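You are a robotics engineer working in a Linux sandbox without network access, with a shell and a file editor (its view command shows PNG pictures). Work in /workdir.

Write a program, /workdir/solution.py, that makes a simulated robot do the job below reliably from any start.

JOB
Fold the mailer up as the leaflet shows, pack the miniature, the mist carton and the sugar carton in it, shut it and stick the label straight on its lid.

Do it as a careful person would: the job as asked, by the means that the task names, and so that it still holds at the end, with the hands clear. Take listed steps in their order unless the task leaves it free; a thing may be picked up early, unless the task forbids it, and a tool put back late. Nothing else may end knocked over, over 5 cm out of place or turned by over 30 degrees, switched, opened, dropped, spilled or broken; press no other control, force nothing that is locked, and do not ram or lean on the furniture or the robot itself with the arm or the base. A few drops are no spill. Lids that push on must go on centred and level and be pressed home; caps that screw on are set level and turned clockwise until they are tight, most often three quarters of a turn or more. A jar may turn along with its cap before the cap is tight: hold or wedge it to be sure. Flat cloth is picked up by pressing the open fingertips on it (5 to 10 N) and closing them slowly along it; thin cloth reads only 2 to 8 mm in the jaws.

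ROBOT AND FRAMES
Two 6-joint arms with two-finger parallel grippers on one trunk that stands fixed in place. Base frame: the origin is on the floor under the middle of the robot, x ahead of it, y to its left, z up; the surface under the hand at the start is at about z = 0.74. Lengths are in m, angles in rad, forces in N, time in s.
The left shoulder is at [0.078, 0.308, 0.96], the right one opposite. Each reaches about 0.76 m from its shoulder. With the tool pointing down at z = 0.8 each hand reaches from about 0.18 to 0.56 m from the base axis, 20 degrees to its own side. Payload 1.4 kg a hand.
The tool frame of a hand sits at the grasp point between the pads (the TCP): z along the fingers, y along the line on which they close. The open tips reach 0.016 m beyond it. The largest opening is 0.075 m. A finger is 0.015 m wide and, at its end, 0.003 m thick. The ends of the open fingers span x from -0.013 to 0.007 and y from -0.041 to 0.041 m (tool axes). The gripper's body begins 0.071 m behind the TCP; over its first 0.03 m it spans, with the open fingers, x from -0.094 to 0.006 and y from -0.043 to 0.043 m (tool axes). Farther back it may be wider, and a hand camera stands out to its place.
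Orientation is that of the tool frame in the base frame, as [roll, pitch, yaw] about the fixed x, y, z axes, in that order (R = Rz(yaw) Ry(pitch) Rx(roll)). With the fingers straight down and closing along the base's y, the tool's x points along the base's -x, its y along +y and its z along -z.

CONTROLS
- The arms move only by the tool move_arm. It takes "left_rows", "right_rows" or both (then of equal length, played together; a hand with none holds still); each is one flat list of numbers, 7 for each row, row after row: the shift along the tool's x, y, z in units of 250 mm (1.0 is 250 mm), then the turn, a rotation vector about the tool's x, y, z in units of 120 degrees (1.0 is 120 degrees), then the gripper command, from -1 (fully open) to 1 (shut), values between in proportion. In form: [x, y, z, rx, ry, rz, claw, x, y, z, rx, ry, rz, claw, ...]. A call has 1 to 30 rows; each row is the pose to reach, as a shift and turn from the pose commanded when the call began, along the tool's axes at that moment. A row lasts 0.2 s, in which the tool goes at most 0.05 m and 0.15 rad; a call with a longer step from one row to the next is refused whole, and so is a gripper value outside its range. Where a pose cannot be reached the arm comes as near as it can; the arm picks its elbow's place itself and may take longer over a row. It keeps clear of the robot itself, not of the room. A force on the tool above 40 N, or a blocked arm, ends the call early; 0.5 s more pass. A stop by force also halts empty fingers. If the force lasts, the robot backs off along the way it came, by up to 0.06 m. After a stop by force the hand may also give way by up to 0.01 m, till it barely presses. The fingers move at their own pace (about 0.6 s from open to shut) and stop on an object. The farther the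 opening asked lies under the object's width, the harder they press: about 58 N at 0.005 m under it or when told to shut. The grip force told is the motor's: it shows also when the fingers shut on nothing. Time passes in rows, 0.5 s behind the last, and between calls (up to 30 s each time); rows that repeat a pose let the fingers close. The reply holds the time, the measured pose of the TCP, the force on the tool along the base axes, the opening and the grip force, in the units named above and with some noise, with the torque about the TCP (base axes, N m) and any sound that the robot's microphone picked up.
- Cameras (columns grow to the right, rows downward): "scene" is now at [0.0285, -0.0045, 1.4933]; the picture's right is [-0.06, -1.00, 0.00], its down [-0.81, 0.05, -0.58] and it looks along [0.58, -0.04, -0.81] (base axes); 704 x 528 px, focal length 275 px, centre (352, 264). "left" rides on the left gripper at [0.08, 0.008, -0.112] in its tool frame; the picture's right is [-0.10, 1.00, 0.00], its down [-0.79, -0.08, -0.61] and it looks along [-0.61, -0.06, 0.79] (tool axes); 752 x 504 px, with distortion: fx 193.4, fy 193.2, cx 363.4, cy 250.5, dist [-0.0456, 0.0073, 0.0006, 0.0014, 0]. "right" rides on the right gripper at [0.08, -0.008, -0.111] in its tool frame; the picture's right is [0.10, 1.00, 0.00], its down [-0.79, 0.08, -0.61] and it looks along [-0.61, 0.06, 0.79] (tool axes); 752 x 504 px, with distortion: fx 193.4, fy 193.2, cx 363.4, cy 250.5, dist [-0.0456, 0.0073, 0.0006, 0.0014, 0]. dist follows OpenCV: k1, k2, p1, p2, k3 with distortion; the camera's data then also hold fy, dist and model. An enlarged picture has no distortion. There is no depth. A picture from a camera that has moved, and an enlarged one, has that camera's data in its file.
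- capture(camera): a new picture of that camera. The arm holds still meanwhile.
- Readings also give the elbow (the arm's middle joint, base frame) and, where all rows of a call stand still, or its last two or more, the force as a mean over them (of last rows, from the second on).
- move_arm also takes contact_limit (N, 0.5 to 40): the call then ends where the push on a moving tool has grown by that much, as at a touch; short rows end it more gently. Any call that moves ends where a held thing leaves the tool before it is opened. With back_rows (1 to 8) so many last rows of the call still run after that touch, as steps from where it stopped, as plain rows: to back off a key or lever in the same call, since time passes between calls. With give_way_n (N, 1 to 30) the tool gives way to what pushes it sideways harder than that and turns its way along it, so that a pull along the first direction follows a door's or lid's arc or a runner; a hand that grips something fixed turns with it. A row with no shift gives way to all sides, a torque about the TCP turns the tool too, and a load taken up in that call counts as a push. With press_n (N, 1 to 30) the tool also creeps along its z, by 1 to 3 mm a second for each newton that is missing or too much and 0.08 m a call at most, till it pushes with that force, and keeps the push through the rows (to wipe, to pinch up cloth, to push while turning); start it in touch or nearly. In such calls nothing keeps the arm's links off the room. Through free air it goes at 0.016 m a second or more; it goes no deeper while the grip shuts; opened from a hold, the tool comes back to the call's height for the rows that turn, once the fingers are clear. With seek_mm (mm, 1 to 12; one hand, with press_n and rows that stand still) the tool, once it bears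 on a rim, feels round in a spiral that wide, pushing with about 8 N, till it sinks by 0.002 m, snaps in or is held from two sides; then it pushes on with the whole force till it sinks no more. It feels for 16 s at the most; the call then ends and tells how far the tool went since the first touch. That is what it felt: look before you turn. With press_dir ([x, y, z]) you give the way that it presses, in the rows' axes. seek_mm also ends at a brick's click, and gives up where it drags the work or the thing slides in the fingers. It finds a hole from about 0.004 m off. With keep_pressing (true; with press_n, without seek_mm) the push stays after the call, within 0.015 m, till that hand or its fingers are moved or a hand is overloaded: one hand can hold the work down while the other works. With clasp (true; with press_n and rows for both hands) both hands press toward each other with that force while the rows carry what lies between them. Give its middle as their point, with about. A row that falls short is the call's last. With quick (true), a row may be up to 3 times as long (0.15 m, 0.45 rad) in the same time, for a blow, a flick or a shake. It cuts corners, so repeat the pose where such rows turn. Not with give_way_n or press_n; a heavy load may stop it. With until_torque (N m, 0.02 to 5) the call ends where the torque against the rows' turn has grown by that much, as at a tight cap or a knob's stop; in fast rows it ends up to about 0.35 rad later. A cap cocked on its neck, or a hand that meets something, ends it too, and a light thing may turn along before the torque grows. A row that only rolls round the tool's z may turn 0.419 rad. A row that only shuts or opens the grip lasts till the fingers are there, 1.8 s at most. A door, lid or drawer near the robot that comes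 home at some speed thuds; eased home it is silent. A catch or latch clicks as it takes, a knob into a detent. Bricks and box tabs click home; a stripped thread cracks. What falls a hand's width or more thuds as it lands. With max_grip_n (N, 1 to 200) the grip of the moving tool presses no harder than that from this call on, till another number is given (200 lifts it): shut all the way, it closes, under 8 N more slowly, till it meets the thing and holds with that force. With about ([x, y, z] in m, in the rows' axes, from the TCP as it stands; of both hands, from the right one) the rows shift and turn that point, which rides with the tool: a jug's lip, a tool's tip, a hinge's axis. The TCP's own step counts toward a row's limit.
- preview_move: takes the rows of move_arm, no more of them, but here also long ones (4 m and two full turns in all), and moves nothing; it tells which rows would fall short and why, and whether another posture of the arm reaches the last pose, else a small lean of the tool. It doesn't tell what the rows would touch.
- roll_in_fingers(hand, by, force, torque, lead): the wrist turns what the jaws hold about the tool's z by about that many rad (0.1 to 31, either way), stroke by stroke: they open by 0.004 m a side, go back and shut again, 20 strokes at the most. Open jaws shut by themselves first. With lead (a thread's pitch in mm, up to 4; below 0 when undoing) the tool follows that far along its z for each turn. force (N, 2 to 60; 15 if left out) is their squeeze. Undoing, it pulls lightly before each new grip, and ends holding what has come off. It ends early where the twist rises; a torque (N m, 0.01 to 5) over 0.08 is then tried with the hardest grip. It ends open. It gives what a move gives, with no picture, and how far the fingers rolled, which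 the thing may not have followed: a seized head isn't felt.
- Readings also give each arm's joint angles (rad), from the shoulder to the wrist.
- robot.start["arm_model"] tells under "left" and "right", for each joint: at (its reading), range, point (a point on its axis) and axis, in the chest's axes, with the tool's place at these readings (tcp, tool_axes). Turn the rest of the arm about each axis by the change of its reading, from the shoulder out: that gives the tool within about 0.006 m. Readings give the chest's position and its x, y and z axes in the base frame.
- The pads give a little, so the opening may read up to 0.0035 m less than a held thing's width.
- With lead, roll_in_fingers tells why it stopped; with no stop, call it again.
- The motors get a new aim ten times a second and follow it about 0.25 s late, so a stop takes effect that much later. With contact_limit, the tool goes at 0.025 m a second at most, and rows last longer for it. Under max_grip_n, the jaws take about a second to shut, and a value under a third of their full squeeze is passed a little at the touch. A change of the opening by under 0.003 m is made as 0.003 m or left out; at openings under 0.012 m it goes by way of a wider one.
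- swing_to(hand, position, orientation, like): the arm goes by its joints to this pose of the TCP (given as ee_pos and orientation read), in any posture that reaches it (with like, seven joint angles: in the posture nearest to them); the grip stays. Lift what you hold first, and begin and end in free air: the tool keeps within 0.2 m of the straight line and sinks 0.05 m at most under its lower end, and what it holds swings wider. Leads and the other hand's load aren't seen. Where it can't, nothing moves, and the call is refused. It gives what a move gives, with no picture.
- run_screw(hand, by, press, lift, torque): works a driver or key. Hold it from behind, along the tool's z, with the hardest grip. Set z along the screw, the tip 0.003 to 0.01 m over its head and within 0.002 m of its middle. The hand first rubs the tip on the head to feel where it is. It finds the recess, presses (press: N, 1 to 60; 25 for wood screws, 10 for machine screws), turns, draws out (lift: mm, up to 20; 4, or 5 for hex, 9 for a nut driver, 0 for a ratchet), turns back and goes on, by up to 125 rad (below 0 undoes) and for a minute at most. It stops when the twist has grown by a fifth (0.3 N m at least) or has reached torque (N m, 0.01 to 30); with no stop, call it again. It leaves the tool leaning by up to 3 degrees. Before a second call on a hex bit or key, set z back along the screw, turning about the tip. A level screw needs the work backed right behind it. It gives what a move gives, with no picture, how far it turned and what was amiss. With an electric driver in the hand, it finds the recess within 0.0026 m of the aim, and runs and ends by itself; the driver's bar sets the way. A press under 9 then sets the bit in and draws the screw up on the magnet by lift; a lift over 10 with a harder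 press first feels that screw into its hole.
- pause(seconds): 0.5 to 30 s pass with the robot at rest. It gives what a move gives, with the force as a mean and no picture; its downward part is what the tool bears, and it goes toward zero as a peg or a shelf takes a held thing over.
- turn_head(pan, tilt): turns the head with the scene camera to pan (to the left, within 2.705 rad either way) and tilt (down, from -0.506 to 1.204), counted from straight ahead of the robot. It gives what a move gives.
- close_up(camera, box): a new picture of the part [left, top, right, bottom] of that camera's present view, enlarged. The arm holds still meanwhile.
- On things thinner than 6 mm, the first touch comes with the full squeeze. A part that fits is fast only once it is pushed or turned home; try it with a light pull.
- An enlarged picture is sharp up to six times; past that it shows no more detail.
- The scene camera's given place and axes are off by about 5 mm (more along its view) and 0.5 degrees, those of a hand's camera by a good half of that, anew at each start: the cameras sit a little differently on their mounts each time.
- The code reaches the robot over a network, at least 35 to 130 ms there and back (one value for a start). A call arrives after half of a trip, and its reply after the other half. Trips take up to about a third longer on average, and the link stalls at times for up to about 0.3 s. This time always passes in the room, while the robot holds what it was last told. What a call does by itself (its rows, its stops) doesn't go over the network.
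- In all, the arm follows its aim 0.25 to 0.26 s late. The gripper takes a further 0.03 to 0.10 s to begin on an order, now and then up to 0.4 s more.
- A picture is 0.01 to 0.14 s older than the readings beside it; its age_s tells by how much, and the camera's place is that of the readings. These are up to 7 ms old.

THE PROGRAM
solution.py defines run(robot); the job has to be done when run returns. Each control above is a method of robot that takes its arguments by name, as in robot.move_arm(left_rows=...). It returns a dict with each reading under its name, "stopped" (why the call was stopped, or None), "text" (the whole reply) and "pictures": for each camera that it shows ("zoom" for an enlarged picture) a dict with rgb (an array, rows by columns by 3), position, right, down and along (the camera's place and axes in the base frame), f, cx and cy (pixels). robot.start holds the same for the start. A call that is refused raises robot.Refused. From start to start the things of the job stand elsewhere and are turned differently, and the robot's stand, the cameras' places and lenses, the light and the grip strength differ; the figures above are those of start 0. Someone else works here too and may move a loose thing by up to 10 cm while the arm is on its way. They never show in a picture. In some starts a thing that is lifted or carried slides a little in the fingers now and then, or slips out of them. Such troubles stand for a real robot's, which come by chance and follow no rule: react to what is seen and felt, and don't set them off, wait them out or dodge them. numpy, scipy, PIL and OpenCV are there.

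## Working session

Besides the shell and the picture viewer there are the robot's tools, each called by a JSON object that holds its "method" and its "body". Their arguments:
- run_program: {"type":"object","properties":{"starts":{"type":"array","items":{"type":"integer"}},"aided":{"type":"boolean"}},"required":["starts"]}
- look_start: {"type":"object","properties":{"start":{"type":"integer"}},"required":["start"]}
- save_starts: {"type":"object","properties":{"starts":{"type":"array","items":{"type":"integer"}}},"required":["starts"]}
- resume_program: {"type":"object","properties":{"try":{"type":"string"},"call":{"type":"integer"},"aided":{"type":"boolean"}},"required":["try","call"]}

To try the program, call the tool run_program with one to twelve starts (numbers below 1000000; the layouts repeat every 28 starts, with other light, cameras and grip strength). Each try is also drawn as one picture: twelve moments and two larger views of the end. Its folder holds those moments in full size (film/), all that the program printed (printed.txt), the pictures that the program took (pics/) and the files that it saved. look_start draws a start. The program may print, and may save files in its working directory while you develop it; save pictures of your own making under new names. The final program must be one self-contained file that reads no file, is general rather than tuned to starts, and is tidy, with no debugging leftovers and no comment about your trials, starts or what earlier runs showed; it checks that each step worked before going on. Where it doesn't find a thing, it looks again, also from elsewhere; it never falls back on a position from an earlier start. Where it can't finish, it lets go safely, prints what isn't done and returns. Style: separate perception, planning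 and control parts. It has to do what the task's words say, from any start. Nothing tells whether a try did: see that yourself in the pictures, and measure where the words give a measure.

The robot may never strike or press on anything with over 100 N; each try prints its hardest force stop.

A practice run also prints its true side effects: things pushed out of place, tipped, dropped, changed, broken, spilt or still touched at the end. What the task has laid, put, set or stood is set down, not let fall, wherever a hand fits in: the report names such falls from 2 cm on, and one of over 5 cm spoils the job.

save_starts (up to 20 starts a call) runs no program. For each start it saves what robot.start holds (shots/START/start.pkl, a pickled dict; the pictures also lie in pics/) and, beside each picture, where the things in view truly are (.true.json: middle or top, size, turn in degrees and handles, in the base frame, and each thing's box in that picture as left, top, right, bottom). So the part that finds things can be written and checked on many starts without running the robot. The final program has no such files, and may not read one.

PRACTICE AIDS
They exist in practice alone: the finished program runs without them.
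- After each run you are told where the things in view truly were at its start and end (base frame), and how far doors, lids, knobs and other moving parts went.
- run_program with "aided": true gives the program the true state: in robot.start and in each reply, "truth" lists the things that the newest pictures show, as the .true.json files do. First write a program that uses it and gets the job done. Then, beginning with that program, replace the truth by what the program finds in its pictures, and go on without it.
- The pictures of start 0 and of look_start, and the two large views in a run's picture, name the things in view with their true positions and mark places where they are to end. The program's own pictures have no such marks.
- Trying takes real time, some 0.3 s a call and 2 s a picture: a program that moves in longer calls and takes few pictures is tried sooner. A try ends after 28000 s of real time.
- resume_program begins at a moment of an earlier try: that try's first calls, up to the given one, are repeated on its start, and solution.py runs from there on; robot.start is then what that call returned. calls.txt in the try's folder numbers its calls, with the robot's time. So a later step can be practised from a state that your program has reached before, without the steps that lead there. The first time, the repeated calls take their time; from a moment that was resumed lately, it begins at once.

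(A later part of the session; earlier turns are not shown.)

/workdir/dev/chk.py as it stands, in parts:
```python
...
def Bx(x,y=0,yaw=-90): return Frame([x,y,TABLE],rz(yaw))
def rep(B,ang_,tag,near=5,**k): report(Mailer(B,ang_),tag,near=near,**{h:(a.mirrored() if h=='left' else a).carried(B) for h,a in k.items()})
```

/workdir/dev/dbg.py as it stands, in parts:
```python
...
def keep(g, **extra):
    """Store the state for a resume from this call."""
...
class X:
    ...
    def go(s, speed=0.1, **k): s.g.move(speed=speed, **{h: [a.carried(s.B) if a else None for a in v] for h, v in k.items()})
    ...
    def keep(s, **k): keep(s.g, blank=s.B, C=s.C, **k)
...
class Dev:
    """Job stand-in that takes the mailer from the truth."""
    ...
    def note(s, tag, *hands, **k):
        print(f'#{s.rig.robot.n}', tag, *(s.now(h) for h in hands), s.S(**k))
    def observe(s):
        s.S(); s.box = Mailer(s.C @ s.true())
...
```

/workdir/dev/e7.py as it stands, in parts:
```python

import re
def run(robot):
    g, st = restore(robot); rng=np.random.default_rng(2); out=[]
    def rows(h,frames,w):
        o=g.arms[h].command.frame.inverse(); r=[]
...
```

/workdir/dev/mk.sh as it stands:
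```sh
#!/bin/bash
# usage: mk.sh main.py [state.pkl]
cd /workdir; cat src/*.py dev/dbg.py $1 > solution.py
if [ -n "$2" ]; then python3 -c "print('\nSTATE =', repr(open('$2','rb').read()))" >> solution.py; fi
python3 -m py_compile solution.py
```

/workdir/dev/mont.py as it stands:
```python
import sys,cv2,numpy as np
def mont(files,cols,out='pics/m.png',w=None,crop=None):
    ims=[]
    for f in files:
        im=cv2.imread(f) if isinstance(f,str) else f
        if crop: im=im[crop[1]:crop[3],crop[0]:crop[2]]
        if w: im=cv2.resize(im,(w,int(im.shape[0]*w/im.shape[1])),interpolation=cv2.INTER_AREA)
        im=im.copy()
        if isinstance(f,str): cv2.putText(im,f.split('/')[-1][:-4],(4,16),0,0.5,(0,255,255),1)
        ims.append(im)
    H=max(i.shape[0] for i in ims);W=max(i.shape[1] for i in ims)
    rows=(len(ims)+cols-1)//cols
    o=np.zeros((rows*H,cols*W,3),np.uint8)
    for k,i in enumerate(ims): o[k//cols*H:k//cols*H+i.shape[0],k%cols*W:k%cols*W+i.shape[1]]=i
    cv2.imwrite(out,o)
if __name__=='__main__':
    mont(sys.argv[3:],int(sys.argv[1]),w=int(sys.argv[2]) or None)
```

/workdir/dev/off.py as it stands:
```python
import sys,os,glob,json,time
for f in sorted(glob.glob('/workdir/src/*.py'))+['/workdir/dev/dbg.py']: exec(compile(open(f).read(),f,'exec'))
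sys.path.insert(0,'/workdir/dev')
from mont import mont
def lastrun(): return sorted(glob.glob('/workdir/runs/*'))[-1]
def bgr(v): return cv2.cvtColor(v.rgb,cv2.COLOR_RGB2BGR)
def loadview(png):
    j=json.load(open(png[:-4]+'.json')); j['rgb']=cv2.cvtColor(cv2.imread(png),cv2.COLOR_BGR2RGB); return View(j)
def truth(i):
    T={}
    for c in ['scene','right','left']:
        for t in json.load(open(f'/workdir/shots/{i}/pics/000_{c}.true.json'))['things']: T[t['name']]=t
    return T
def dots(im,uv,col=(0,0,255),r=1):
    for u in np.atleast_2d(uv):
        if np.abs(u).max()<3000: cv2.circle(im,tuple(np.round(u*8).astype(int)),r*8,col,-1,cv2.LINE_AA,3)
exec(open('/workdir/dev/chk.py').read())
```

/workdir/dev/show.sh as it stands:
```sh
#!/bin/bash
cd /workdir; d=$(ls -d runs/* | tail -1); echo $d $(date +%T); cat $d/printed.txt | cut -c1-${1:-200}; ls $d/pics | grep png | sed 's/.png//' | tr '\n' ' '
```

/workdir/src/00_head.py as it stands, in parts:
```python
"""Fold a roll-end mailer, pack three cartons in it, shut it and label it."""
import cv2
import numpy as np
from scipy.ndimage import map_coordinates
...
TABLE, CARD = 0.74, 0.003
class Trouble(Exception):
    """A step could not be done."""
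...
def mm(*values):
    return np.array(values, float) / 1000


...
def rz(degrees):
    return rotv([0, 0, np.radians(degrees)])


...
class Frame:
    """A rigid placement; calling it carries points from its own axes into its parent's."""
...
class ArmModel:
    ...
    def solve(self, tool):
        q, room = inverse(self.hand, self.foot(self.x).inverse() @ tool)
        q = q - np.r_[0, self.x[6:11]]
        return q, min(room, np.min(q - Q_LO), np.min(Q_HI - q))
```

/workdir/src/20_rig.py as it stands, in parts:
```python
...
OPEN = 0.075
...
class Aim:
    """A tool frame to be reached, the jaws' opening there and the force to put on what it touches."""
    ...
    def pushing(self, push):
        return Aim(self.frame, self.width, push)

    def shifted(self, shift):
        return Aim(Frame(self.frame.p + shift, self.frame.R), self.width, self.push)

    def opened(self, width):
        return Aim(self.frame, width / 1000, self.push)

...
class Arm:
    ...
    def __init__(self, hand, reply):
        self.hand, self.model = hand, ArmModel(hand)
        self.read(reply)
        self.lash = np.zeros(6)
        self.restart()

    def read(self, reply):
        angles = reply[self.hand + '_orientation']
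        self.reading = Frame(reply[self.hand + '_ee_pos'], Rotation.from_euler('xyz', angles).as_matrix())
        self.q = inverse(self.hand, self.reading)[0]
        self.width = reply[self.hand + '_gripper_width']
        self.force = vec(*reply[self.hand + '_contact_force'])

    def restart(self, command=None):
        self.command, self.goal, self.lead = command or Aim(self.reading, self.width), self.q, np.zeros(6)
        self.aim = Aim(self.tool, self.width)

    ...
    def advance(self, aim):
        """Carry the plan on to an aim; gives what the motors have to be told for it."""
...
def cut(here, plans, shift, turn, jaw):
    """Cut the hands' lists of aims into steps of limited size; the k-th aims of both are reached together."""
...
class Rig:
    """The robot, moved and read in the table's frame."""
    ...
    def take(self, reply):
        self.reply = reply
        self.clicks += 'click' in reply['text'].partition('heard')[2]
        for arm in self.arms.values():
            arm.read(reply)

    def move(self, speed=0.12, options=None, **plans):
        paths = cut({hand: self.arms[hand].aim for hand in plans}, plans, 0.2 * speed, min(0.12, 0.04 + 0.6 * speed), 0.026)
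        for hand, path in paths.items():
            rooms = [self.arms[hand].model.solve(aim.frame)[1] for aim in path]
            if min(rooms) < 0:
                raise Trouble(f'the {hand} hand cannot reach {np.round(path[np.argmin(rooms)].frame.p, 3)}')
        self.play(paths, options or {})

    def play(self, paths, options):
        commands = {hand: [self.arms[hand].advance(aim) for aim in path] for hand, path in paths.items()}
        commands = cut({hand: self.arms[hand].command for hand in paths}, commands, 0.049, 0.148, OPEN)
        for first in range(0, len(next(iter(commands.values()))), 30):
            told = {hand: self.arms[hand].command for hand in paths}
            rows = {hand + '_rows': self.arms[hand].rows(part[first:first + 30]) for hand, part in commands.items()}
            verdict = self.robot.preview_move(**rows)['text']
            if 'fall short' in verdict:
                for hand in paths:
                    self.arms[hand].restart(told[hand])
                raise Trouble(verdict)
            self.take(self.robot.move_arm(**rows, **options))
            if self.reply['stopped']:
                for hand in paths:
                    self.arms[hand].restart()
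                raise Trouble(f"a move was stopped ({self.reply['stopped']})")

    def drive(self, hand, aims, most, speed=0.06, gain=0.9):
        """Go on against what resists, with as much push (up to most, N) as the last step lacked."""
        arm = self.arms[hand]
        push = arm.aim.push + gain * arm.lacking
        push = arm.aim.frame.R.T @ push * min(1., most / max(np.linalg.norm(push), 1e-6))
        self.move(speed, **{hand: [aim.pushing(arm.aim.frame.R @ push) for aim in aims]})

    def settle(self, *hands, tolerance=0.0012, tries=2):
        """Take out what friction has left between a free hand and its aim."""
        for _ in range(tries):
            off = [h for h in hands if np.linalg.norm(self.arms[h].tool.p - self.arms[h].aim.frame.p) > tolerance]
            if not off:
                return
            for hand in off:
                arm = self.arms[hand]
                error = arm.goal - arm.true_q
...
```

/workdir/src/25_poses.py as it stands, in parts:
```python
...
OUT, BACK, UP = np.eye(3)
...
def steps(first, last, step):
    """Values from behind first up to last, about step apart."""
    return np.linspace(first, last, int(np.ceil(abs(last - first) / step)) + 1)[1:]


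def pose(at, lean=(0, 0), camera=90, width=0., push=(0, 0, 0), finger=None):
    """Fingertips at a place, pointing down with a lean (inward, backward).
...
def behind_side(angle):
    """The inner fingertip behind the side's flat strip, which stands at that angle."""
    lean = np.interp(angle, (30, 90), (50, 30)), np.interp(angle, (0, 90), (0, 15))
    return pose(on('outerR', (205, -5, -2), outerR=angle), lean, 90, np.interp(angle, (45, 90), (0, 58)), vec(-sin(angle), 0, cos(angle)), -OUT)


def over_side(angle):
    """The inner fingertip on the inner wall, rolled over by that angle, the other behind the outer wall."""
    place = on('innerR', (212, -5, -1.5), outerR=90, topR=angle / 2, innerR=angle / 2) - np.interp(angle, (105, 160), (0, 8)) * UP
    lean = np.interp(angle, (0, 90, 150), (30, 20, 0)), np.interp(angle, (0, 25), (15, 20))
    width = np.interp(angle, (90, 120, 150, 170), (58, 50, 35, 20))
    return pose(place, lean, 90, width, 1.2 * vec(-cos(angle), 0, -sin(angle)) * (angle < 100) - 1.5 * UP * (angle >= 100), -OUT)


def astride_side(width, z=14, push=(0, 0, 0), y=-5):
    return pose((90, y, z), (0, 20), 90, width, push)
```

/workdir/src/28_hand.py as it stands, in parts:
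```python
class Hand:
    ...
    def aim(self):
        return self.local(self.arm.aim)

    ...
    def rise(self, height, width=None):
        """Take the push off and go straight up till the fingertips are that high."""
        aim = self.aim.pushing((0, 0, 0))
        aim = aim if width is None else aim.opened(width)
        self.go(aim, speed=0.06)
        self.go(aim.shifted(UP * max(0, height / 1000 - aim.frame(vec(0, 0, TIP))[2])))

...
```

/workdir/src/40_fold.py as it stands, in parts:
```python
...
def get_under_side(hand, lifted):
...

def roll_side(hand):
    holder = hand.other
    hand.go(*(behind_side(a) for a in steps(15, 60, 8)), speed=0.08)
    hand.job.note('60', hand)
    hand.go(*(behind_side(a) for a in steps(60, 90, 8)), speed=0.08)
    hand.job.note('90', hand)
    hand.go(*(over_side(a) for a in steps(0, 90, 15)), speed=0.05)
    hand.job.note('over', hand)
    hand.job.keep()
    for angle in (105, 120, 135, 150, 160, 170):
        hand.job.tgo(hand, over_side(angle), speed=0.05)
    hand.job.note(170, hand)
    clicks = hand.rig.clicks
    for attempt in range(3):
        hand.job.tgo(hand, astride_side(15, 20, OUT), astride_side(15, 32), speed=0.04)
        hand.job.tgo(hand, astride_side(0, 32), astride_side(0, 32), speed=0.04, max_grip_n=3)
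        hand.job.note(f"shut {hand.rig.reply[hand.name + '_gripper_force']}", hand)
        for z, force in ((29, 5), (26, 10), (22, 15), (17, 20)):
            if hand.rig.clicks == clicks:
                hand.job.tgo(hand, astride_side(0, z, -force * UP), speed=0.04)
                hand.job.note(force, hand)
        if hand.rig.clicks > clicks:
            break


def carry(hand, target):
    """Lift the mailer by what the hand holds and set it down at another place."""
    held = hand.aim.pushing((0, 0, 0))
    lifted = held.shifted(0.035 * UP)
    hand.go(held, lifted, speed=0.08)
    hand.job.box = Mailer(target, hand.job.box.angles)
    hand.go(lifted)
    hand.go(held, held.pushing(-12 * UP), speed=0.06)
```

{"method": "resume_program", "body": {"try": "046_start5", "call": 414, "aided": true}}

```text
start 5: the program ran to its end; ended at 410 s after 4 calls; force stops 0; side effects: gs box right back ear is still touched; picture: runs/048_start5/film.png
truly, at the start (base frame, m): mailer middle [0.425, -0.045, 0.741], turned -96.0 degrees; miniature middle [0.374, 0.265, 0.75], turned -5.0 degrees; mailer inside top [0.429, -0.046, 0.743], turned -96.0 degrees; mist carton middle [0.59, 0.196, 0.748], turned -11.0 degrees; sugar carton middle [0.428, 0.373, 0.748], turned 153.0 degrees; label middle [0.407, -0.37, 0.815], turned -101.0 degrees; label feeder middle [0.456, -0.38, 0.777], turned -101.0 degrees; mailer right inner wall middle [0.405, -0.244, 0.741], turned to -0.0 degrees (shut 90.0, open 0.0); mailer right wall top middle [0.409, -0.208, 0.741], turned to -0.0 degrees (shut 90.0, open 0.0); mailer right front ear middle [0.336, -0.147, 0.741], turned to -0.0 degrees (shut 90.0, open 0.0); mailer right outer wall middle [0.412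, -0.172, 0.741], turned to -0.0 degrees (shut 90.0, open 0.0); mailer right back ear middle [0.492, -0.163, 0.741], turned to 0.0 degrees (shut 90.0, open 0.0)
truly, at the end (base frame, m): mailer middle [0.411, -0.014, 0.742], turned -96.0 degrees; miniature middle [0.374, 0.265, 0.75], turned -5.0 degrees; mailer inside top [0.415, -0.015, 0.743], turned -96.0 degrees; mist carton middle [0.59, 0.196, 0.748], turned -11.0 degrees; sugar carton middle [0.428, 0.373, 0.748], turned 153.0 degrees; label middle [0.407, -0.37, 0.815], turned -101.0 degrees; mailer left inner wall middle [0.42, 0.072, 0.777], turned to 98.3 degrees (shut 90.0, open 0.0); mailer left outer wall middle [0.421, 0.079, 0.775], turned to 89.6 degrees (shut 90.0, open 0.0); mailer right back ear middle [0.426, -0.106, 0.773], turned to 91.8 degrees (shut 90.0, open 0.0); mailer left front ear middle [0.394, 0.078, 0.774], turned to 89.4 degrees (shut 90.0, open 0.0); mailer left wall top middle [0.421, 0.075, 0.809], turned to 81.0 degrees (shut 90.0, open 0.0); mailer right front ear middle [0.374, -0.1, 0.774], turned to 92.8 degrees (shut 90.0, open 0.0); mailer right outer wall middle [0.397, -0.14, 0.742], turned to 0.5 degrees (shut 90.0, open 0.0); mailer right lid wing middle [0.462, -0.127, 0.848], turned to 1.2 degrees (shut 90.0, open 0.0); mailer right wall top middle [0.393, -0.177, 0.742], turned to 0.3 degrees (shut 90.0, open 0.0); mailer back wall middle [0.456, -0.019, 0.775], turned to 91.0 degrees (shut 90.0, open 0.0)
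truly, parts that move: mailer right inner wall turns from 90 (shut) to 0 (open) degrees: -0 at the start, -0 to -0 on the way, -0 at the end; mailer right wall top turns from 90 (shut) to 0 (open) degrees: -0 at the start, -0 to 0.3 on the way, 0.3 at the end; mailer right front ear turns from 90 (shut) to 0 (open) degrees: -0 at the start, -0 to 92.8 on the way, 92.8 at the end; mailer right outer wall turns from 90 (shut) to 0 (open) degrees: -0 at the start, -0 to 0.5 on the way, 0.5 at the end; mailer right back ear turns from 90 (shut) to 0 (open) degrees: 0 at the start, 0 to 91.8 on the way, 91.8 at the end; mailer left inner wall turns from 90 (shut) to 0 (open) degrees: 98.3 at the start, 98.3 to 98.3 on the way, 98.3 at the end; mailer left outer wall turns from 90 (shut) to 0 (open) degrees: 89.7 at the start, 89.6 to 89.7 on the way, 89.6 at the end; mailer left front ear turns from 90 (shut) to 0 (open) degrees: 89.4 at the start, 89.4 to 89.4 on the way, 89.4 at the end
 -0.103, 0.848], 'now': 1.2, 'shut_open': [90.0, 0.0]}, {'name': 'mailer right wall top', 'centre': [0.393, -0.177, 0.742], 'moves': 'turns', 'axis': [-0.99, 0.11, 0.0], 'pivot': [0.393, -0.174, 0.742], 'now': 0.3, 'shut_open': [90.0, 0.0]}, {'name': 'mailer back wall', 'centre': [0.456, -0.019, 0.775], 'moves': 'turns', 'axis': [-0.11, -0.99, 0.0], 'pivot': [0.457, -0.019, 0.742], 'now': 91.0, 'shut_open': [90.0, 0.0]}]}
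right hand would fall short: row 1 (row 1: joint 4 at its end (1 is at the shoulder); short by 0.654 m and 0.0 rad; no clear posture reaches the last pose from here)
{'stopped': None, 'text': "t: 410.4\nleft_ee_pos: [0.4132, 0.0665, 0.7876]\nleft_orientation: [-3.11, 0.417, 3.129]\nleft_contact_force: [-0.2, -1.1, -0.3]\nleft_mean force: [0.52, -0.53, 0.03]\nleft_moment: [0.02, -0.01, -0.01]\nleft_gripper_width: 0.0241\nleft_gripper_force: 0.0\nleft_joint angles: [0.609, 0.602, 0.0, 1.852, 0.319, 1.775, 0.553]\nleft_elbow: [0.1989, 0.2028, 1.178]\nright_ee_pos: [0.4094, -0.0971, 0.7893]\nright_orientation: [3.081, 0.866, 2.937]\nright_contact_force: [-0.4, -0.1, 1.8]\nright_mean force: [-0.47, 0.04, 3.01]\nright_moment: [-0.04, 0.03, 0.03]\nright_gripper_width: 0.002\nright_gripper_force: 52.8\nright_joint angles: [0.702, 0.469, 0.0, 2.306, -0.307, 2.166, 0.663]\nright_elbow: [0.166, -0.21, 1.1949]\nright joints allow a turn about the tool's z of: [1.396, -2.793]\nchest position: [0.0, 0.0, 0.9598]\nchest axes: [[1.0, 0.0, 0.0], [0.0, 1.0, 0.0], [0.0, 0.0, 1.0]]\nhead pan, tilt: [0.0, 1.101]", 't': 410.4, 'left_ee_pos': [0.4132, 0.0665, 0.7876], 'left_orientation': [-3.11, 0.417, 3.129], 'left_contact_force': [-0.2, -1.1, -0.3], 'left_mean force': [0.52, -0.53, 0.03], 'left_moment': [0.02, -0.01, -0.01], 'left_gripper_width': 0.0241, 'left_gripper_force': 0.0, 'left_joint angles': [0.609, 0.602, 0.0, 1.852, 0.319, 1.775, 0.553], 'left_elbow': [0.1989, 0.2028, 1.178], 'right_ee_pos': [0.4094, -0.0971, 0.7893], 'right_orientation': [3.081, 0.866, 2.937], 'right_contact_force': [-0.4, -0.1, 1.8], 'right_mean force': [-0.47, 0.04, 3.01], 'right_moment': [-0.04, 0.03, 0.03], 'right_gripper_width': 0.002, 'right_gripper_force': 52.8, 'right_joint angles': [0.702, 0.469, 0.0, 2.306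, -0.307, 2.166, 0.663], 'right_elbow': [0.166, -0.21, 1.1949], "right joints allow a turn about the tool's z of": [1.396, -2.793], 'chest position': [0.0, 0.0, 0.9598], 'chest axes': [[1.0, 0.0, 0.0], [0.0, 1.0, 0.0], [0.0, 0.0, 1.0]], 'head pan, tilt': [0.0, 1.101]}
```

```bash
cd /workdir; head -c 900 runs/048_start5/printed.txt; grep -h "stopped in row" runs/*/printed.txt | cut -c1-330 | sort | uniq -c | sort -rn | head -8
```

```text
R(89,23,32 e -3,1,-0 L 0,0,-21 w2) [ 0.3139 -0.1532  0.7157] [ 0.4094 -0.0971  0.7892]
{'stopped': None, 'text': 'every row is in reach', 'every row is in reach': '', 'truth': [{'name': 'mailer', 'centre': [0.411, -0.014, 0.742], 'size': [0.186, 0.093, 0.003], 'yaw': -96.0, 'tilt': 0, 'foot_top_z': [0.74, 0.743]}, {'name': 'miniature', 'centre': [0.374, 0.265, 0.75], 'size': [0.098, 0.048, 0.02], 'yaw': -5.0, 'tilt': 0, 'foot_top_z': [0.74, 0.76]}, {'name': 'mailer inside', 'top': [0.415, -0.015, 0.743], 'size': [0.142, 0.066], 'yaw': -96.0}, {'name': 'mist carton', 'centre': [0.59, 0.196, 0.748], 'size': [0.098, 0.03, 0.017], 'yaw': -11.0, 'tilt': 0, 'foot_top_z': [0.74, 0.757]}, {'name': 'sugar carton', 'centre': [0.428, 0.373, 0.748], 'size': [0.07, 0.05, 0.016], 'yaw': 153.0, 'tilt': 0, 'foot_top_z': [0.74, 0.756]}, {'name': 'label', 'centre': [0.407, -0.37, 0.815], 'size': [0.048, 0      1 <run_path>.Trouble: a move was stopped (stopped in row 6 (left hand): the force on the tool passed its limit at 50 N (the readings are from after the stop); the commanded pose is now the measured one)
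      1 <run_path>.Trouble: a move was stopped (stopped in row 6 (left hand): the force on the tool passed its limit at 42 N (the readings are from after the stop); the commanded pose is now the measured one)
      1 <run_path>.Trouble: a move was stopped (stopped in row 4 (left hand): the force on the tool passed its limit at 40 N (the readings are from after the stop); the commanded pose is now the measured one)
      1 <run_path>.Trouble: a move was stopped (stopped in row 3 (right hand): the force on the tool passed its limit at 41 N (the readings are from after the stop); the commanded pose is now the measured one)
      1 <run_path>.Trouble: a move was stopped (stopped in row 2 (right hand): the force on the tool passed its limit at 42 N (the readings are from after the stop); the commanded pose is now the measured one)
      1 <run_path>.Trouble: a move was stopped (stopped in row 1 (left hand): the held thing left the tool; the commanded pose is now the measured one)
      1    !! stopped in row 1 (left hand): the held thing left the tool; the comman
      1    !! a move was stopped (stopped in row 1 (left hand): the held thing left the tool; the commanded pose is now the 
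```

```bash
cd /workdir
python3 - <<'E'
import re
p='src/20_rig.py'; s=open(p).read()
a=s.index("    def move(self, speed=0.12"); b=s.index("    def drive(")
s=s[:a]+'''    def move(self, speed=0.12, options=None, **plans):
        """Take the hands through their lists of aims. A stop drops both hands' pushes, which are taken up again."""
        for _ in range(8):
            paths = cut({hand: self.arms[hand].aim for hand in plans}, plans, 0.2 * speed, min(0.12, 0.04 + 0.6 * speed), 0.026)
            for hand, path in paths.items():
                rooms = [self.arms[hand].model.solve(aim.frame)[1] for aim in path]
                if min(rooms) < 0:
                    raise Trouble(f'the {hand} hand cannot reach {np.round(path[np.argmin(rooms)].frame.p, 3)}')
            pressing = {hand: [arm.aim] for hand, arm in self.arms.items() if hand not in plans and arm.aim.push.any()}
            plans = self.play(paths, options or {})
            if not plans:
                return
            if 'left the tool' not in self.reply['stopped']:
                break
            if pressing:
                self.move(0.06, **pressing)
        raise Trouble(f"a move was stopped ({self.reply['stopped']})")

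    def play(self, paths, options):
        """Send the rows for these paths; gives what a stop has left of them."""
        commands = {hand: [self.arms[hand].advance(aim) for aim in path] for hand, path in paths.items()}
        commands = cut({hand: self.arms[hand].command for hand in paths}, commands, 0.049, 0.148, OPEN)
        count = len(next(iter(commands.values())))
        for first in range(0, count, 30):
            told = {hand: self.arms[hand].command for hand in paths}
            rows = {hand + '_rows': self.arms[hand].rows(part[first:first + 30]) for hand, part in commands.items()}
            verdict = self.robot.preview_move(**rows)['text']
            if 'fall short' in verdict:
                for hand in paths:
                    self.arms[hand].restart(told[hand])
                raise Trouble(verdict)
            self.take(self.robot.move_arm(**rows, **options))
            if self.reply['stopped']:
                row = re.search(r'row (\\d+)', self.reply['stopped'])
                done = min(first + (int(row[1]) - 1 if row else 0), count - 1)
                for hand, arm in self.arms.items():
                    arm.restart(Aim(arm.reading, (commands[hand][done] if hand in paths else arm.command).width))
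                return {hand: path[done * len(path) // count:] for hand, path in paths.items()}
        return None

'''+s[b:]
s=s.replace('''        self.lash = np.zeros(6)
        self.restart()''','''        self.lash = np.zeros(6)
        self.restart(Aim(self.reading, self.width))''')
s=s.replace('''    def restart(self, command=None):
        self.command, self.goal, self.lead = command or Aim(self.reading, self.width), self.q, np.zeros(6)
        self.aim = Aim(self.tool, self.width)''','''    def restart(self, command):
        self.command, self.goal, self.lead = command, self.q, np.zeros(6)
        self.aim = Aim(self.tool, command.width)''')
open(p,'w').write(s)
p='src/00_head.py'; s=open(p).read(); s=s.replace("import cv2\n","import re\n\nimport cv2\n",1); open(p,'w').write(s)
p='src/40_fold.py'; s=open(p).read()
a=s.index("def roll_side"); b=s.index("def carry")
s=s[:a]+'''def roll_side(hand):
    hand.go(*(behind_side(a) for a in steps(15, 90, 8)), speed=0.08)
    hand.job.note('90', hand)
    hand.go(*(over_side(a) for a in steps(0, 90, 15)), speed=0.05)
    hand.job.note('over', hand)
    hand.job.keep()
    clicks = hand.rig.clicks
    hand.go(*(over_side(a) for a in (105, 120, 135, 150, 160, 170)), speed=0.05)
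    hand.job.note(170, hand)
    for attempt in range(3):
        hand.go(astride_side(15, 20, OUT), astride_side(15, 32), speed=0.04)
        hand.go(astride_side(0, 32), astride_side(0, 32), speed=0.04, max_grip_n=8)
        hand.job.note(f"shut {hand.rig.reply[hand.name + '_gripper_force']}", hand)
        for z, force in ((29, 5), (26, 10), (22, 15), (17, 20)):
            if hand.rig.clicks == clicks:
                hand.go(astride_side(0, z, -force * UP), speed=0.04)
                hand.job.note(force, hand)
        if hand.rig.clicks > clicks:
            break


'''+s[b:]
open(p,'w').write(s)
E
cat > dev/f6.py <<'E'

def run(robot):
    j = Dev(robot); L, R = j.L, j.R
    R.arm.restart(Aim(R.arm.reading, 0.))
    j.observe()
    L.go(astride_side(16, 36, y=-15), astride_side(0, 36, y=-15), astride_side(0, 36, y=-15), astride_side(0, 36, -10*UP, y=-15), speed=0.05, max_grip_n=200); j.note('L holds', L)
    a = R.aim.pushing((0,0,0)); R.go(a, a.opened(16), speed=0.05); j.note('R open', R)
    R.go(a.opened(16).shifted(mm(0,-40,60)), pose((170,-20,150),(30,10)));  j.note('R off', L)
    carry(L, Frame([0.40,0.085,TABLE], rz(-90))); j.note('carried', L); j.observe(); j.keep()
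    get_under_side(R, [L.aim.pushing((0,0,0)).shifted(0.035*UP)]); j.observe(); j.keep()
    roll_side(R); j.keep()
E
dev/mk.sh dev/f6.py runs/046_start5/state414.pkl
```

```text
(no output)
```

{"method": "resume_program", "body": {"try": "046_start5", "call": 414, "aided": true}}

```text
start 5: the program ran to its end; ended at 470 s after 85 calls; force stops 0; side effects: gs box right side is still touched; gs box right inner is still touched; gs box left side is still touched; gs box left inner is still touched; picture: runs/049_start5/film.png
truly, at the start (base frame, m): mailer middle [0.425, -0.045, 0.741], turned -96.0 degrees; miniature middle [0.374, 0.265, 0.75], turned -5.0 degrees; mailer inside top [0.429, -0.046, 0.743], turned -96.0 degrees; mist carton middle [0.59, 0.196, 0.748], turned -11.0 degrees; sugar carton middle [0.428, 0.373, 0.748], turned 153.0 degrees; label middle [0.407, -0.37, 0.815], turned -101.0 degrees; label feeder middle [0.456, -0.38, 0.777], turned -101.0 degrees; mailer right inner wall middle [0.405, -0.244, 0.741], turned to -0.0 degrees (shut 90.0, open 0.0); mailer right wall top middle [0.409, -0.208, 0.741], turned to -0.0 degrees (shut 90.0, open 0.0); mailer right front ear middle [0.336, -0.147, 0.741], turned to -0.0 degrees (shut 90.0, open 0.0); mailer right outer wall middle [0.412, -0.172, 0.741], turned to -0.0 degrees (shut 90.0, open 0.0); mailer right back ear middle [0.492, -0.163, 0.741], turned to 0.0 degrees (shut 90.0, open 0.0)
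truly, at the end (base frame, m): mailer middle [0.393, 0.091, 0.742], turned -90.0 degrees; miniature middle [0.374, 0.265, 0.75], turned -5.0 degrees; mailer inside top [0.397, 0.091, 0.743], turned -90.0 degrees; mist carton middle [0.59, 0.196, 0.748], turned -11.0 degrees; sugar carton middle [0.428, 0.373, 0.748], turned 153.0 degrees; mailer left front ear middle [0.366, 0.181, 0.774], turned to 89.5 degrees (shut 90.0, open 0.0); mailer right inner wall middle [0.394, 0.004, 0.777], turned to 100.5 degrees (shut 90.0, open 0.0); mailer right outer wall middle [0.394, -0.002, 0.775], turned to 90.0 degrees (shut 90.0, open 0.0); mailer right front ear middle [0.367, 0.001, 0.774], turned to 89.5 degrees (shut 90.0, open 0.0); mailer right wall top middle [0.394, 0.001, 0.809], turned to 79.8 degrees (shut 90.0, open 0.0); mailer left inner wall middle [0.393, 0.178, 0.777], turned to 98.5 degrees (shut 90.0, open 0.0); mailer left outer wall middle [0.393, 0.184, 0.775], turned to 90.0 degrees (shut 90.0, open 0.0); mailer left wall top middle [0.393, 0.181, 0.809], turned to 81.9 degrees (shut 90.0, open 0.0); mailer right back ear middle [0.421, 0.001, 0.774], turned to 89.5 degrees (shut 90.0, open 0.0); mailer left back ear middle [0.419, 0.181, 0.774], turned to 89.5 degrees (shut 90.0, open 0.0); mailer front wall middle [0.346, 0.091, 0.775], turned to 89.0 degrees (shut 90.0, open 0.0)
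truly, parts that move: mailer right inner wall turns from 90 (shut) to 0 (open) degrees: -0 at the start, -0 to 110.1 on the way, 100.5 at the end; mailer right wall top turns from 90 (shut) to 0 (open) degrees: -0 at the start, -0 to 87.6 on the way, 79.8 at the end; mailer right front ear turns from 90 (shut) to 0 (open) degrees: -0 at the start, -0 to 92.8 on the way, 89.5 at the end; mailer right outer wall turns from 90 (shut) to 0 (open) degrees: -0 at the start, -0 to 90.4 on the way, 90 at the end; mailer right back ear turns from 90 (shut) to 0 (open) degrees: 0 at the start, 0 to 93.4 on the way, 89.5 at the end; mailer left inner wall turns from 90 (shut) to 0 (open) degrees: 98.3 at the start, 98.3 to 98.8 on the way, 98.5 at the end; mailer left outer wall turns from 90 (shut) to 0 (open) degrees: 89.7 at the start, 89.6 to 90.3 on the way, 90 at the end; mailer left front ear turns from 90 (shut) to 0 (open) degrees: 89.4 at the start, 89.4 to 89.8 on the way, 89.5 at the end
=88 |box -1,-2,1 1 t0
#431 carried L(93,-23,30 e 3,-8,-6 L -0,1,-14 w9) bw=90 fw=88 l=-26 lfe=90 liw=98 low=90 lwt=82 rfe=88 |box -3,-8,1 -1 t0
kept 433
#437 raised L(89,-9,71 e 2,-1,-0 L -0,-1,5 w9) bw=90 fw=88 l=-26 lfe=89 liw=99 low=90 lwt=82 |box 2,6,39 -0 t1
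#442 under R(217,-6,22 e 5,-11,-8 L -2,0,-1 w0) bw=90 fw=88 lfe=89 liw=99 low=90 lwt=82 row=3 |box 2,6,39 -0 t1
#445 down R(218,-6,22 e 6,-11,-8 L -2,0,-1 w0) L(89,-15,31 e 2,-7,-5 L -0,0,-14 w9) bw=90 fw=89 lfe=90 liw=99 low=90 lwt=82 riw=5 row=10 rwt=6 |box 2,2,2 1 t0
kept 447
#449 90 R(123,-9,96 e -0,-4,-2 L -1,1,-1 w58) fw=89 lfe=89 liw=99 low=90 lwt=82 rfe=89 riw=6 row=84 rwt=7 |box -0,0,2 -0 t0
#452 over R(77,-9,56 e 5,-4,-10 L -1,1,-3 w58) lfe=89 liw=99 low=90 lwt=82 rbe=90 rfe=90 riw=12 row=90 rwt=84 |box -0,0,1 -0 t0
kept 453
#455 170 R(82,-9,18 e -5,-4,-0 L 1,2,-4 w22) fw=89 lfe=89 liw=99 low=90 lwt=82 rbe=90 rfe=90 riw=79 row=89 rwt=86 |box -0,0,1 -0 t0
#464 shut 6.3 R(87,-5,33 e -3,0,1 L 1,-0,3 w12) fw=89 lfe=90 liw=98 low=90 lwt=82 rbe=89 rfe=89 riw=106 row=90 rwt=70 |box -0,0,2 -0 t0
#467 5 R(87,-4,30 e -3,1,1 L -0,1,-6 w12) fw=89 lfe=89 liw=98 low=90 lwt=82 rbe=90 rfe=90 riw=107 row=90 rwt=69 |box -0,0,2 -0 t0
#470 10 R(88,-6,26 e -2,-1,-0 L 0,1,-12 w12) fw=89 lfe=90 liw=98 low=90 lwt=82 rbe=89 rfe=90 riw=107 row=90 rwt=70 |box -0,0,1 -0 t0
#473 15 R(88,-8,17 e -2,-3,-5 L 1,0,-16 w12) fw=89 lfe=90 liw=98 low=90 lwt=82 rbe=89 rfe=89 riw=108 row=90 rwt=70 |box -0,0,1 -0 t0
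#476 20 R(91,-14,-1 e 1,-9,-18 L 2,-1,-16 w10) fw=89 lfe=90 liw=98 low=90 lwt=82 rbe=89 rfe=89 riw=110 row=90 rwt=69 |box -0,0,1 -0 t0
#481 shut 26.4 R(89,-3,35 e -1,2,3 L 0,-0,2 w9) fw=89 lfe=90 liw=98 low=90 lwt=82 rbe=90 rfe=90 riw=110 row=90 rwt=70 |box -0,0,2 -0 t0
#484 5 R(89,-3,34 e -1,2,5 L -1,1,-7 w9) fw=89 lfe=89 liw=98 low=90 lwt=82 rbe=90 rfe=90 riw=110 row=90 rwt=70 |box -0,0,1 -0 t0
#487 10 R(88,-5,32 e -2,-0,6 L -1,2,-16 w9) fw=89 lfe=90 liw=98 low=90 lwt=82 rbe=90 rfe=90 riw=110 row=90 rwt=70 |box -0,0,1 -0 t0
#490 15 R(90,-6,30 e -0,-1,8 L -1,2,-22 w9) fw=89 lfe=90 liw=98 low=90 lwt=82 rbe=89 rfe=89 riw=110 row=90 rwt=70 |box -0,0,1 -0 t0
#493 20 R(92,-8,27 e 2,-3,10 L -1,2,-28 w9) fw=89 lfe=90 liw=98 low=90 lwt=82 rbe=89 rfe=89 riw=109 row=90 rwt=71 |box -0,0,1 -0 t0
#496 TEXT right joints allow a turn about the tool's z of: [1.222, -0.524] / heard: click
#498 shut 7.2 R(90,-6,34 e -0,-1,2 L 0,-0,3 w9) fw=89 lfe=90 liw=98 low=90 lwt=82 rbe=90 rfe=90 riw=100 row=90 rwt=80 |box 1,-1,2 -0 t0
kept 499
```

```bash
cd /workdir; dev/show.sh 220
```

```text
runs/049_start5 13:39:12
#418 L holds L(90,-19,31 e 0,-4,-5 L 1,-1,-5 w9) fw=88 lfe=89 liw=99 low=90 lwt=82 rbe=92 rfe=93 |box 0,-2,2 1 t0
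#421 R open R(91,20,30 e 2,-3,-2 L -0,2,-2 w16) fw=88 lfe=89 liw=99 low=90 lwt=82 rbe=93 rfe=93 |box -1,-2,2 1 t0
#424 R off L(91,-19,31 e 1,-4,-5 L 1,-2,-5 w9) bw=90 fw=88 l=-26 lfe=89 liw=99 low=90 lwt=82 rfe=88 |box -1,-2,1 1 t0
#431 carried L(93,-23,30 e 3,-8,-6 L -0,1,-14 w9) bw=90 fw=88 l=-26 lfe=90 liw=98 low=90 lwt=82 rfe=88 |box -3,-8,1 -1 t0
kept 433
#437 raised L(89,-9,71 e 2,-1,-0 L -0,-1,5 w9) bw=90 fw=88 l=-26 lfe=89 liw=99 low=90 lwt=82 |box 2,6,39 -0 t1
#442 under R(217,-6,22 e 5,-11,-8 L -2,0,-1 w0) bw=90 fw=88 lfe=89 liw=99 low=90 lwt=82 row=3 |box 2,6,39 -0 t1
#445 down R(218,-6,22 e 6,-11,-8 L -2,0,-1 w0) L(89,-15,31 e 2,-7,-5 L -0,0,-14 w9) bw=90 fw=89 lfe=90 liw=99 low=90 lwt=82 riw=5 row=10 rwt=6 |box 2,2,2 1 t0
kept 447
#449 90 R(123,-9,96 e -0,-4,-2 L -1,1,-1 w58) fw=89 lfe=89 liw=99 low=90 lwt=82 rfe=89 riw=6 row=84 rwt=7 |box -0,0,2 -0 t0
#452 over R(77,-9,56 e 5,-4,-10 L -1,1,-3 w58) lfe=89 liw=99 low=90 lwt=82 rbe=90 rfe=90 riw=12 row=90 rwt=84 |box -0,0,1 -0 t0
kept 453
#455 170 R(82,-9,18 e -5,-4,-0 L 1,2,-4 w22) fw=89 lfe=89 liw=99 low=90 lwt=82 rbe=90 rfe=90 riw=79 row=89 rwt=86 |box -0,0,1 -0 t0
#464 shut 6.3 R(87,-5,33 e -3,0,1 L 1,-0,3 w12) fw=89 lfe=90 liw=98 low=90 lwt=82 rbe=89 rfe=89 riw=106 row=90 rwt=70 |box -0,0,2 -0 t0
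#467 5 R(87,-4,30 e -3,1,1 L -0,1,-6 w12) fw=89 lfe=89 liw=98 low=90 lwt=82 rbe=90 rfe=90 riw=107 row=90 rwt=69 |box -0,0,2 -0 t0
#470 10 R(88,-6,26 e -2,-1,-0 L 0,1,-12 w12) fw=89 lfe=90 liw=98 low=90 lwt=82 rbe=89 rfe=90 riw=107 row=90 rwt=70 |box -0,0,1 -0 t0
#473 15 R(88,-8,17 e -2,-3,-5 L 1,0,-16 w12) fw=89 lfe=90 liw=98 low=90 lwt=82 rbe=89 rfe=89 riw=108 row=90 rwt=70 |box -0,0,1 -0 t0
#476 20 R(91,-14,-1 e 1,-9,-18 L 2,-1,-16 w10) fw=89 lfe=90 liw=98 low=90 lwt=82 rbe=89 rfe=89 riw=110 row=90 rwt=69 |box -0,0,1 -0 t0
#481 shut 26.4 R(89,-3,35 e -1,2,3 L 0,-0,2 w9) fw=89 lfe=90 liw=98 low=90 lwt=82 rbe=90 rfe=90 riw=110 row=90 rwt=70 |box -0,0,2 -0 t0
#484 5 R(89,-3,34 e -1,2,5 L -1,1,-7 w9) fw=89 lfe=89 liw=98 low=90 lwt=82 rbe=90 rfe=90 riw=110 row=90 rwt=70 |box -0,0,1 -0 t0
#487 10 R(88,-5,32 e -2,-0,6 L -1,2,-16 w9) fw=89 lfe=90 liw=98 low=90 lwt=82 rbe=90 rfe=90 riw=110 row=90 rwt=70 |box -0,0,1 -0 t0
#490 15 R(90,-6,30 e -0,-1,8 L -1,2,-22 w9) fw=89 lfe=90 liw=98 low=90 lwt=82 rbe=89 rfe=89 riw=110 row=90 rwt=70 |box -0,0,1 -0 t0
#493 20 R(92,-8,27 e 2,-3,10 L -1,2,-28 w9) fw=89 lfe=90 liw=98 low=90 lwt=82 rbe=89 rfe=89 riw=109 row=90 rwt=71 |box -0,0,1 -0 t0
#496 TEXT right joints allow a turn about the tool's z of: [1.222, -0.524] / heard: click
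#498 shut 7.2 R(90,-6,34 e -0,-1,2 L 0,-0,3 w9) fw=89 lfe=90 liw=98 low=90 lwt=82 rbe=90 rfe=90 riw=100 row=90 rwt=80 |box 1,-1,2 -0 t0
kept 499
464_zoom 465_scene 466_zoom 469_zoom 472_zoom 475_zoom 482_zoom 483_zoom 488_zoom 494_zoom 497_zoom 498_zoom 501_zoom 504_zoom 507_zoom 516_zoom 519_zoom 522_zoom 525_zoom 529_zoom 534_zoom 537_zoom 540_zoom 543_zoom 546_zoom 551_zoom 
```

```bash
cd /workdir; cat > dev/f6.py <<'E'

def run(robot):
    j = Dev(robot); L, R = j.L, j.R; hand = R
    hand.go(*(over_side(a) for a in (105, 120, 135, 150, 160, 170)), speed=0.05)
    j.note(170, hand)
    hand.go(astride_side(20, 25), astride_side(20, 32), speed=0.04); j.note('astride', hand)
    hand.go(astride_side(0, 32), astride_side(0, 32), speed=0.04, max_grip_n=200); j.note('shut', hand)
    hand.go(astride_side(20, 32), speed=0.04); j.note('open', hand)
    hand.go(astride_side(20, 90)); j.note('up', hand); j.keep()
    top = lambda z, f=0: pose((88, -5, z), (10, 10), 20, 20, -f * UP)
    hand.go(top(90), top(76)); hand.settle()
    hand.go(top(72), speed=0.03); j.note('touch', hand)
    for f in (3, 6, 9, 12, 16, 20, 25):
        hand.go(top(72, f), speed=0.03); j.note(f, hand)
        if j.rig.clicks: break
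    hand.rise(100); j.note('free', hand); j.keep()
E
dev/mk.sh dev/f6.py runs/049_start5/state453.pkl
cat > /tmp/a.py <<'E'
exec(open('/workdir/dev/off.py').read())
A=dict(front=90,back=90,lid=-26,outerL=90,topL=81,innerL=99,outerR=90,topR=70,innerR=110); A.update({k+s:90 for k in('front ear','back ear') for s in 'LR'})
B=Bx(0.393,0.091)
rep(B,A,'top',left=astride_side(0,36,-10*UP,y=-15),right=pose((88, -5, 72), (10, 10), 20, 20, -25 * UP))
E
python3 /tmp/a.py
```

```text
top | l room 0.84 tbl 49 front earL:-1 outerL:-0 topL:-1 innerL:-1 | r room 0.83 tbl 85 | gap 25 cmd 43
```

{"method": "resume_program", "body": {"try": "049_start5", "call": 453, "aided": true}}

```text
start 5: the program ran to its end; ended at 471 s after 55 calls; force stops 0; side effects: gs box left side is still touched; gs box left inner is still touched; picture: runs/050_start5/film.png
truly, at the start (base frame, m): mailer middle [0.425, -0.045, 0.741], turned -96.0 degrees; miniature middle [0.374, 0.265, 0.75], turned -5.0 degrees; mailer inside top [0.429, -0.046, 0.743], turned -96.0 degrees; mist carton middle [0.59, 0.196, 0.748], turned -11.0 degrees; sugar carton middle [0.428, 0.373, 0.748], turned 153.0 degrees; label middle [0.407, -0.37, 0.815], turned -101.0 degrees; label feeder middle [0.456, -0.38, 0.777], turned -101.0 degrees; mailer right inner wall middle [0.405, -0.244, 0.741], turned to -0.0 degrees (shut 90.0, open 0.0); mailer right wall top middle [0.409, -0.208, 0.741], turned to -0.0 degrees (shut 90.0, open 0.0); mailer right front ear middle [0.336, -0.147, 0.741], turned to -0.0 degrees (shut 90.0, open 0.0); mailer right outer wall middle [0.412, -0.172, 0.741], turned to -0.0 degrees (shut 90.0, open 0.0); mailer right back ear middle [0.492, -0.163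, 0.741], turned to 0.0 degrees (shut 90.0, open 0.0)
truly, at the end (base frame, m): mailer middle [0.394, 0.092, 0.741], turned -90.0 degrees; miniature middle [0.374, 0.265, 0.75], turned -5.0 degrees; mailer inside top [0.398, 0.092, 0.743], turned -90.0 degrees; mist carton middle [0.59, 0.196, 0.748], turned -11.0 degrees; sugar carton middle [0.428, 0.373, 0.748], turned 153.0 degrees; mailer left front ear middle [0.366, 0.182, 0.774], turned to 89.5 degrees (shut 90.0, open 0.0); mailer left inner wall middle [0.393, 0.179, 0.777], turned to 98.6 degrees (shut 90.0, open 0.0); mailer left outer wall middle [0.393, 0.185, 0.775], turned to 90.0 degrees (shut 90.0, open 0.0); mailer left wall top middle [0.393, 0.182, 0.809], turned to 81.8 degrees (shut 90.0, open 0.0); mailer left back ear middle [0.421, 0.182, 0.774], turned to 89.5 degrees (shut 90.0, open 0.0); mailer right inner wall middle [0.394, -0.012, 0.808], turned to 63.6 degrees (shut 90.0, open 0.0); mailer right wall top middle [0.394, -0.045, 0.796], turned to 51.8 degrees (shut 90.0, open 0.0); mailer right lid wing middle [0.462, -0.014, 0.848], turned to 1.2 degrees (shut 90.0, open 0.0); mailer right front ear middle [0.367, 0.001, 0.774], turned to 88.8 degrees (shut 90.0, open 0.0); mailer right back ear middle [0.421, 0.002, 0.774], turned to 89.3 degrees (shut 90.0, open 0.0); mailer front wall middle [0.346, 0.092, 0.775], turned to 88.5 degrees (shut 90.0, open 0.0)
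truly, parts that move: mailer right inner wall turns from 90 (shut) to 0 (open) degrees: -0 at the start, -0 to 111.6 on the way, 63.6 at the end; mailer right wall top turns from 90 (shut) to 0 (open) degrees: -0 at the start, -0 to 87.3 on the way, 51.8 at the end; mailer right front ear turns from 90 (shut) to 0 (open) degrees: -0 at the start, -0 to 92.8 on the way, 88.8 at the end; mailer right outer wall turns from 90 (shut) to 0 (open) degrees: -0 at the start, -0 to 90.4 on the way, 49.3 at the end; mailer right back ear turns from 90 (shut) to 0 (open) degrees: 0 at the start, 0 to 93.4 on the way, 89.3 at the end; mailer left inner wall turns from 90 (shut) to 0 (open) degrees: 98.3 at the start, 98.3 to 98.8 on the way, 98.6 at the end; mailer left outer wall turns from 90 (shut) to 0 (open) degrees: 89.7 at the start, 89.6 to 90.1 on the way, 90 at the end; mailer left front ear turns from 90 (shut) to 0 (open) degrees: 89.4 at the start, 89.4 to 89.6 on the way, 89.5 at the end
#456 170 R(82,-10,18 e -5,-5,0 L 1,2,-5 w22) fw=89 lfe=89 liw=99 low=90 lwt=82 rbe=90 rfe=90 riw=78 row=89 rwt=87 |box -0,0,1 -0 t0
#463 astride R(90,-5,30 e 0,0,-2 L 0,-0,4 w20) fw=89 lfe=90 liw=98 low=90 lwt=82 rbe=89 rfe=89 riw=108 row=90 rwt=70 |box -0,0,1 -0 t0
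#466 shut R(89,-4,31 e -1,1,-1 L 0,-0,4 w8) fw=88 lfe=90 liw=98 low=90 lwt=82 rbe=90 rfe=90 riw=112 row=90 rwt=68 |box -0,0,2 -0 t0
#469 open R(88,-4,31 e -2,1,-1 L 0,-1,4 w21) fw=88 lfe=89 liw=98 low=90 lwt=82 rbe=89 rfe=89 riw=101 row=89 rwt=70 |box -0,0,2 -0 t0
#472 up R(89,-3,92 e -1,2,2 L 1,-0,3 w21) lfe=89 liw=98 low=90 lwt=82 rbe=89 rfe=89 riw=63 row=51 rwt=52 |box -0,0,1 -0 t0
kept 473
#481 touch R(88,-6,71 e -0,-1,-1 L -1,0,-2 w21) lfe=89 liw=99 low=90 lwt=82 rbe=89 rfe=89 riw=65 row=50 rwt=53 |box -0,0,1 -0 t0
#484 3 R(88,-8,69 e 0,-3,-3 L -0,-0,-4 w20) lfe=89 liw=99 low=90 lwt=82 rbe=89 rfe=89 riw=66 row=50 rwt=54 |box -0,0,1 -0 t0
#487 6 R(88,-8,69 e -0,-3,-3 L -0,-0,-7 w20) lfe=89 liw=99 low=90 lwt=82 rbe=89 rfe=89 riw=66 row=50 rwt=54 |box -0,0,1 -0 t0
#490 9 R(88,-8,69 e 0,-3,-3 L -0,-0,-9 w20) lfe=89 liw=99 low=90 lwt=82 rbe=89 rfe=89 riw=66 row=50 rwt=54 |box -0,0,1 -0 t0
#493 12 R(89,-8,68 e 1,-3,-4 L -0,-0,-12 w20) lfe=89 liw=99 low=90 lwt=82 rbe=89 rfe=89 riw=66 row=50 rwt=54 |box -0,0,1 -0 t0
#496 16 R(88,-9,67 e 0,-4,-5 L -0,-0,-16 w20) lfe=89 liw=99 low=90 lwt=82 rbe=89 rfe=89 riw=66 row=50 rwt=54 |box -0,0,1 -0 t0
#499 20 R(89,-10,67 e 1,-5,-5 L -0,-0,-20 w20) lfe=89 liw=99 low=90 lwt=82 rbe=89 rfe=89 riw=66 row=49 rwt=54 |box -0,0,1 -0 t0
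#502 25 R(91,-12,64 e 3,-7,-8 L -0,-0,-24 w20) lfe=89 liw=99 low=90 lwt=82 rbe=89 rfe=89 riw=66 row=49 rwt=54 |box -0,0,1 -0 t0
#507 free R(87,-5,103 e -1,0,3 L 0,-1,3 w21) fw=88 lfe=90 liw=99 low=90 lwt=82 rbe=89 rfe=89 riw=64 rwt=52 |box -0,0,1 -0 t0
kept 508
```

```bash
cd /workdir; dev/show.sh 220 | sed 's/fw=.*lwt=[0-9]*//' | head -30
```

```text
runs/050_start5 13:42:30
#456 170 R(82,-10,18 e -5,-5,0 L 1,2,-5 w22)  rbe=90 rfe=90 riw=78 row=89 rwt=87 |box -0,0,1 -0 t0
#463 astride R(90,-5,30 e 0,0,-2 L 0,-0,4 w20)  rbe=89 rfe=89 riw=108 row=90 rwt=70 |box -0,0,1 -0 t0
#466 shut R(89,-4,31 e -1,1,-1 L 0,-0,4 w8)  rbe=90 rfe=90 riw=112 row=90 rwt=68 |box -0,0,2 -0 t0
#469 open R(88,-4,31 e -2,1,-1 L 0,-1,4 w21)  rbe=89 rfe=89 riw=101 row=89 rwt=70 |box -0,0,2 -0 t0
#472 up R(89,-3,92 e -1,2,2 L 1,-0,3 w21) lfe=89 liw=98 low=90 lwt=82 rbe=89 rfe=89 riw=63 row=51 rwt=52 |box -0,0,1 -0 t0
kept 473
#481 touch R(88,-6,71 e -0,-1,-1 L -1,0,-2 w21) lfe=89 liw=99 low=90 lwt=82 rbe=89 rfe=89 riw=65 row=50 rwt=53 |box -0,0,1 -0 t0
#484 3 R(88,-8,69 e 0,-3,-3 L -0,-0,-4 w20) lfe=89 liw=99 low=90 lwt=82 rbe=89 rfe=89 riw=66 row=50 rwt=54 |box -0,0,1 -0 t0
#487 6 R(88,-8,69 e -0,-3,-3 L -0,-0,-7 w20) lfe=89 liw=99 low=90 lwt=82 rbe=89 rfe=89 riw=66 row=50 rwt=54 |box -0,0,1 -0 t0
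#490 9 R(88,-8,69 e 0,-3,-3 L -0,-0,-9 w20) lfe=89 liw=99 low=90 lwt=82 rbe=89 rfe=89 riw=66 row=50 rwt=54 |box -0,0,1 -0 t0
#493 12 R(89,-8,68 e 1,-3,-4 L -0,-0,-12 w20) lfe=89 liw=99 low=90 lwt=82 rbe=89 rfe=89 riw=66 row=50 rwt=54 |box -0,0,1 -0 t0
#496 16 R(88,-9,67 e 0,-4,-5 L -0,-0,-16 w20) lfe=89 liw=99 low=90 lwt=82 rbe=89 rfe=89 riw=66 row=50 rwt=54 |box -0,0,1 -0 t0
#499 20 R(89,-10,67 e 1,-5,-5 L -0,-0,-20 w20) lfe=89 liw=99 low=90 lwt=82 rbe=89 rfe=89 riw=66 row=49 rwt=54 |box -0,0,1 -0 t0
#502 25 R(91,-12,64 e 3,-7,-8 L -0,-0,-24 w20) lfe=89 liw=99 low=90 lwt=82 rbe=89 rfe=89 riw=66 row=49 rwt=54 |box -0,0,1 -0 t0
#507 free R(87,-5,103 e -1,0,3 L 0,-1,3 w21)  rbe=89 rfe=89 riw=64 rwt=52 |box -0,0,1 -0 t0
kept 508
505_zoom 506_scene 509_zoom 516_zoom 519_zoom 522_zoom 525_zoom 534_zoom 537_zoom 540_zoom 543_zoom 546_zoom 550_zoom 553_zoom 556_zoom 561_zoom 
```

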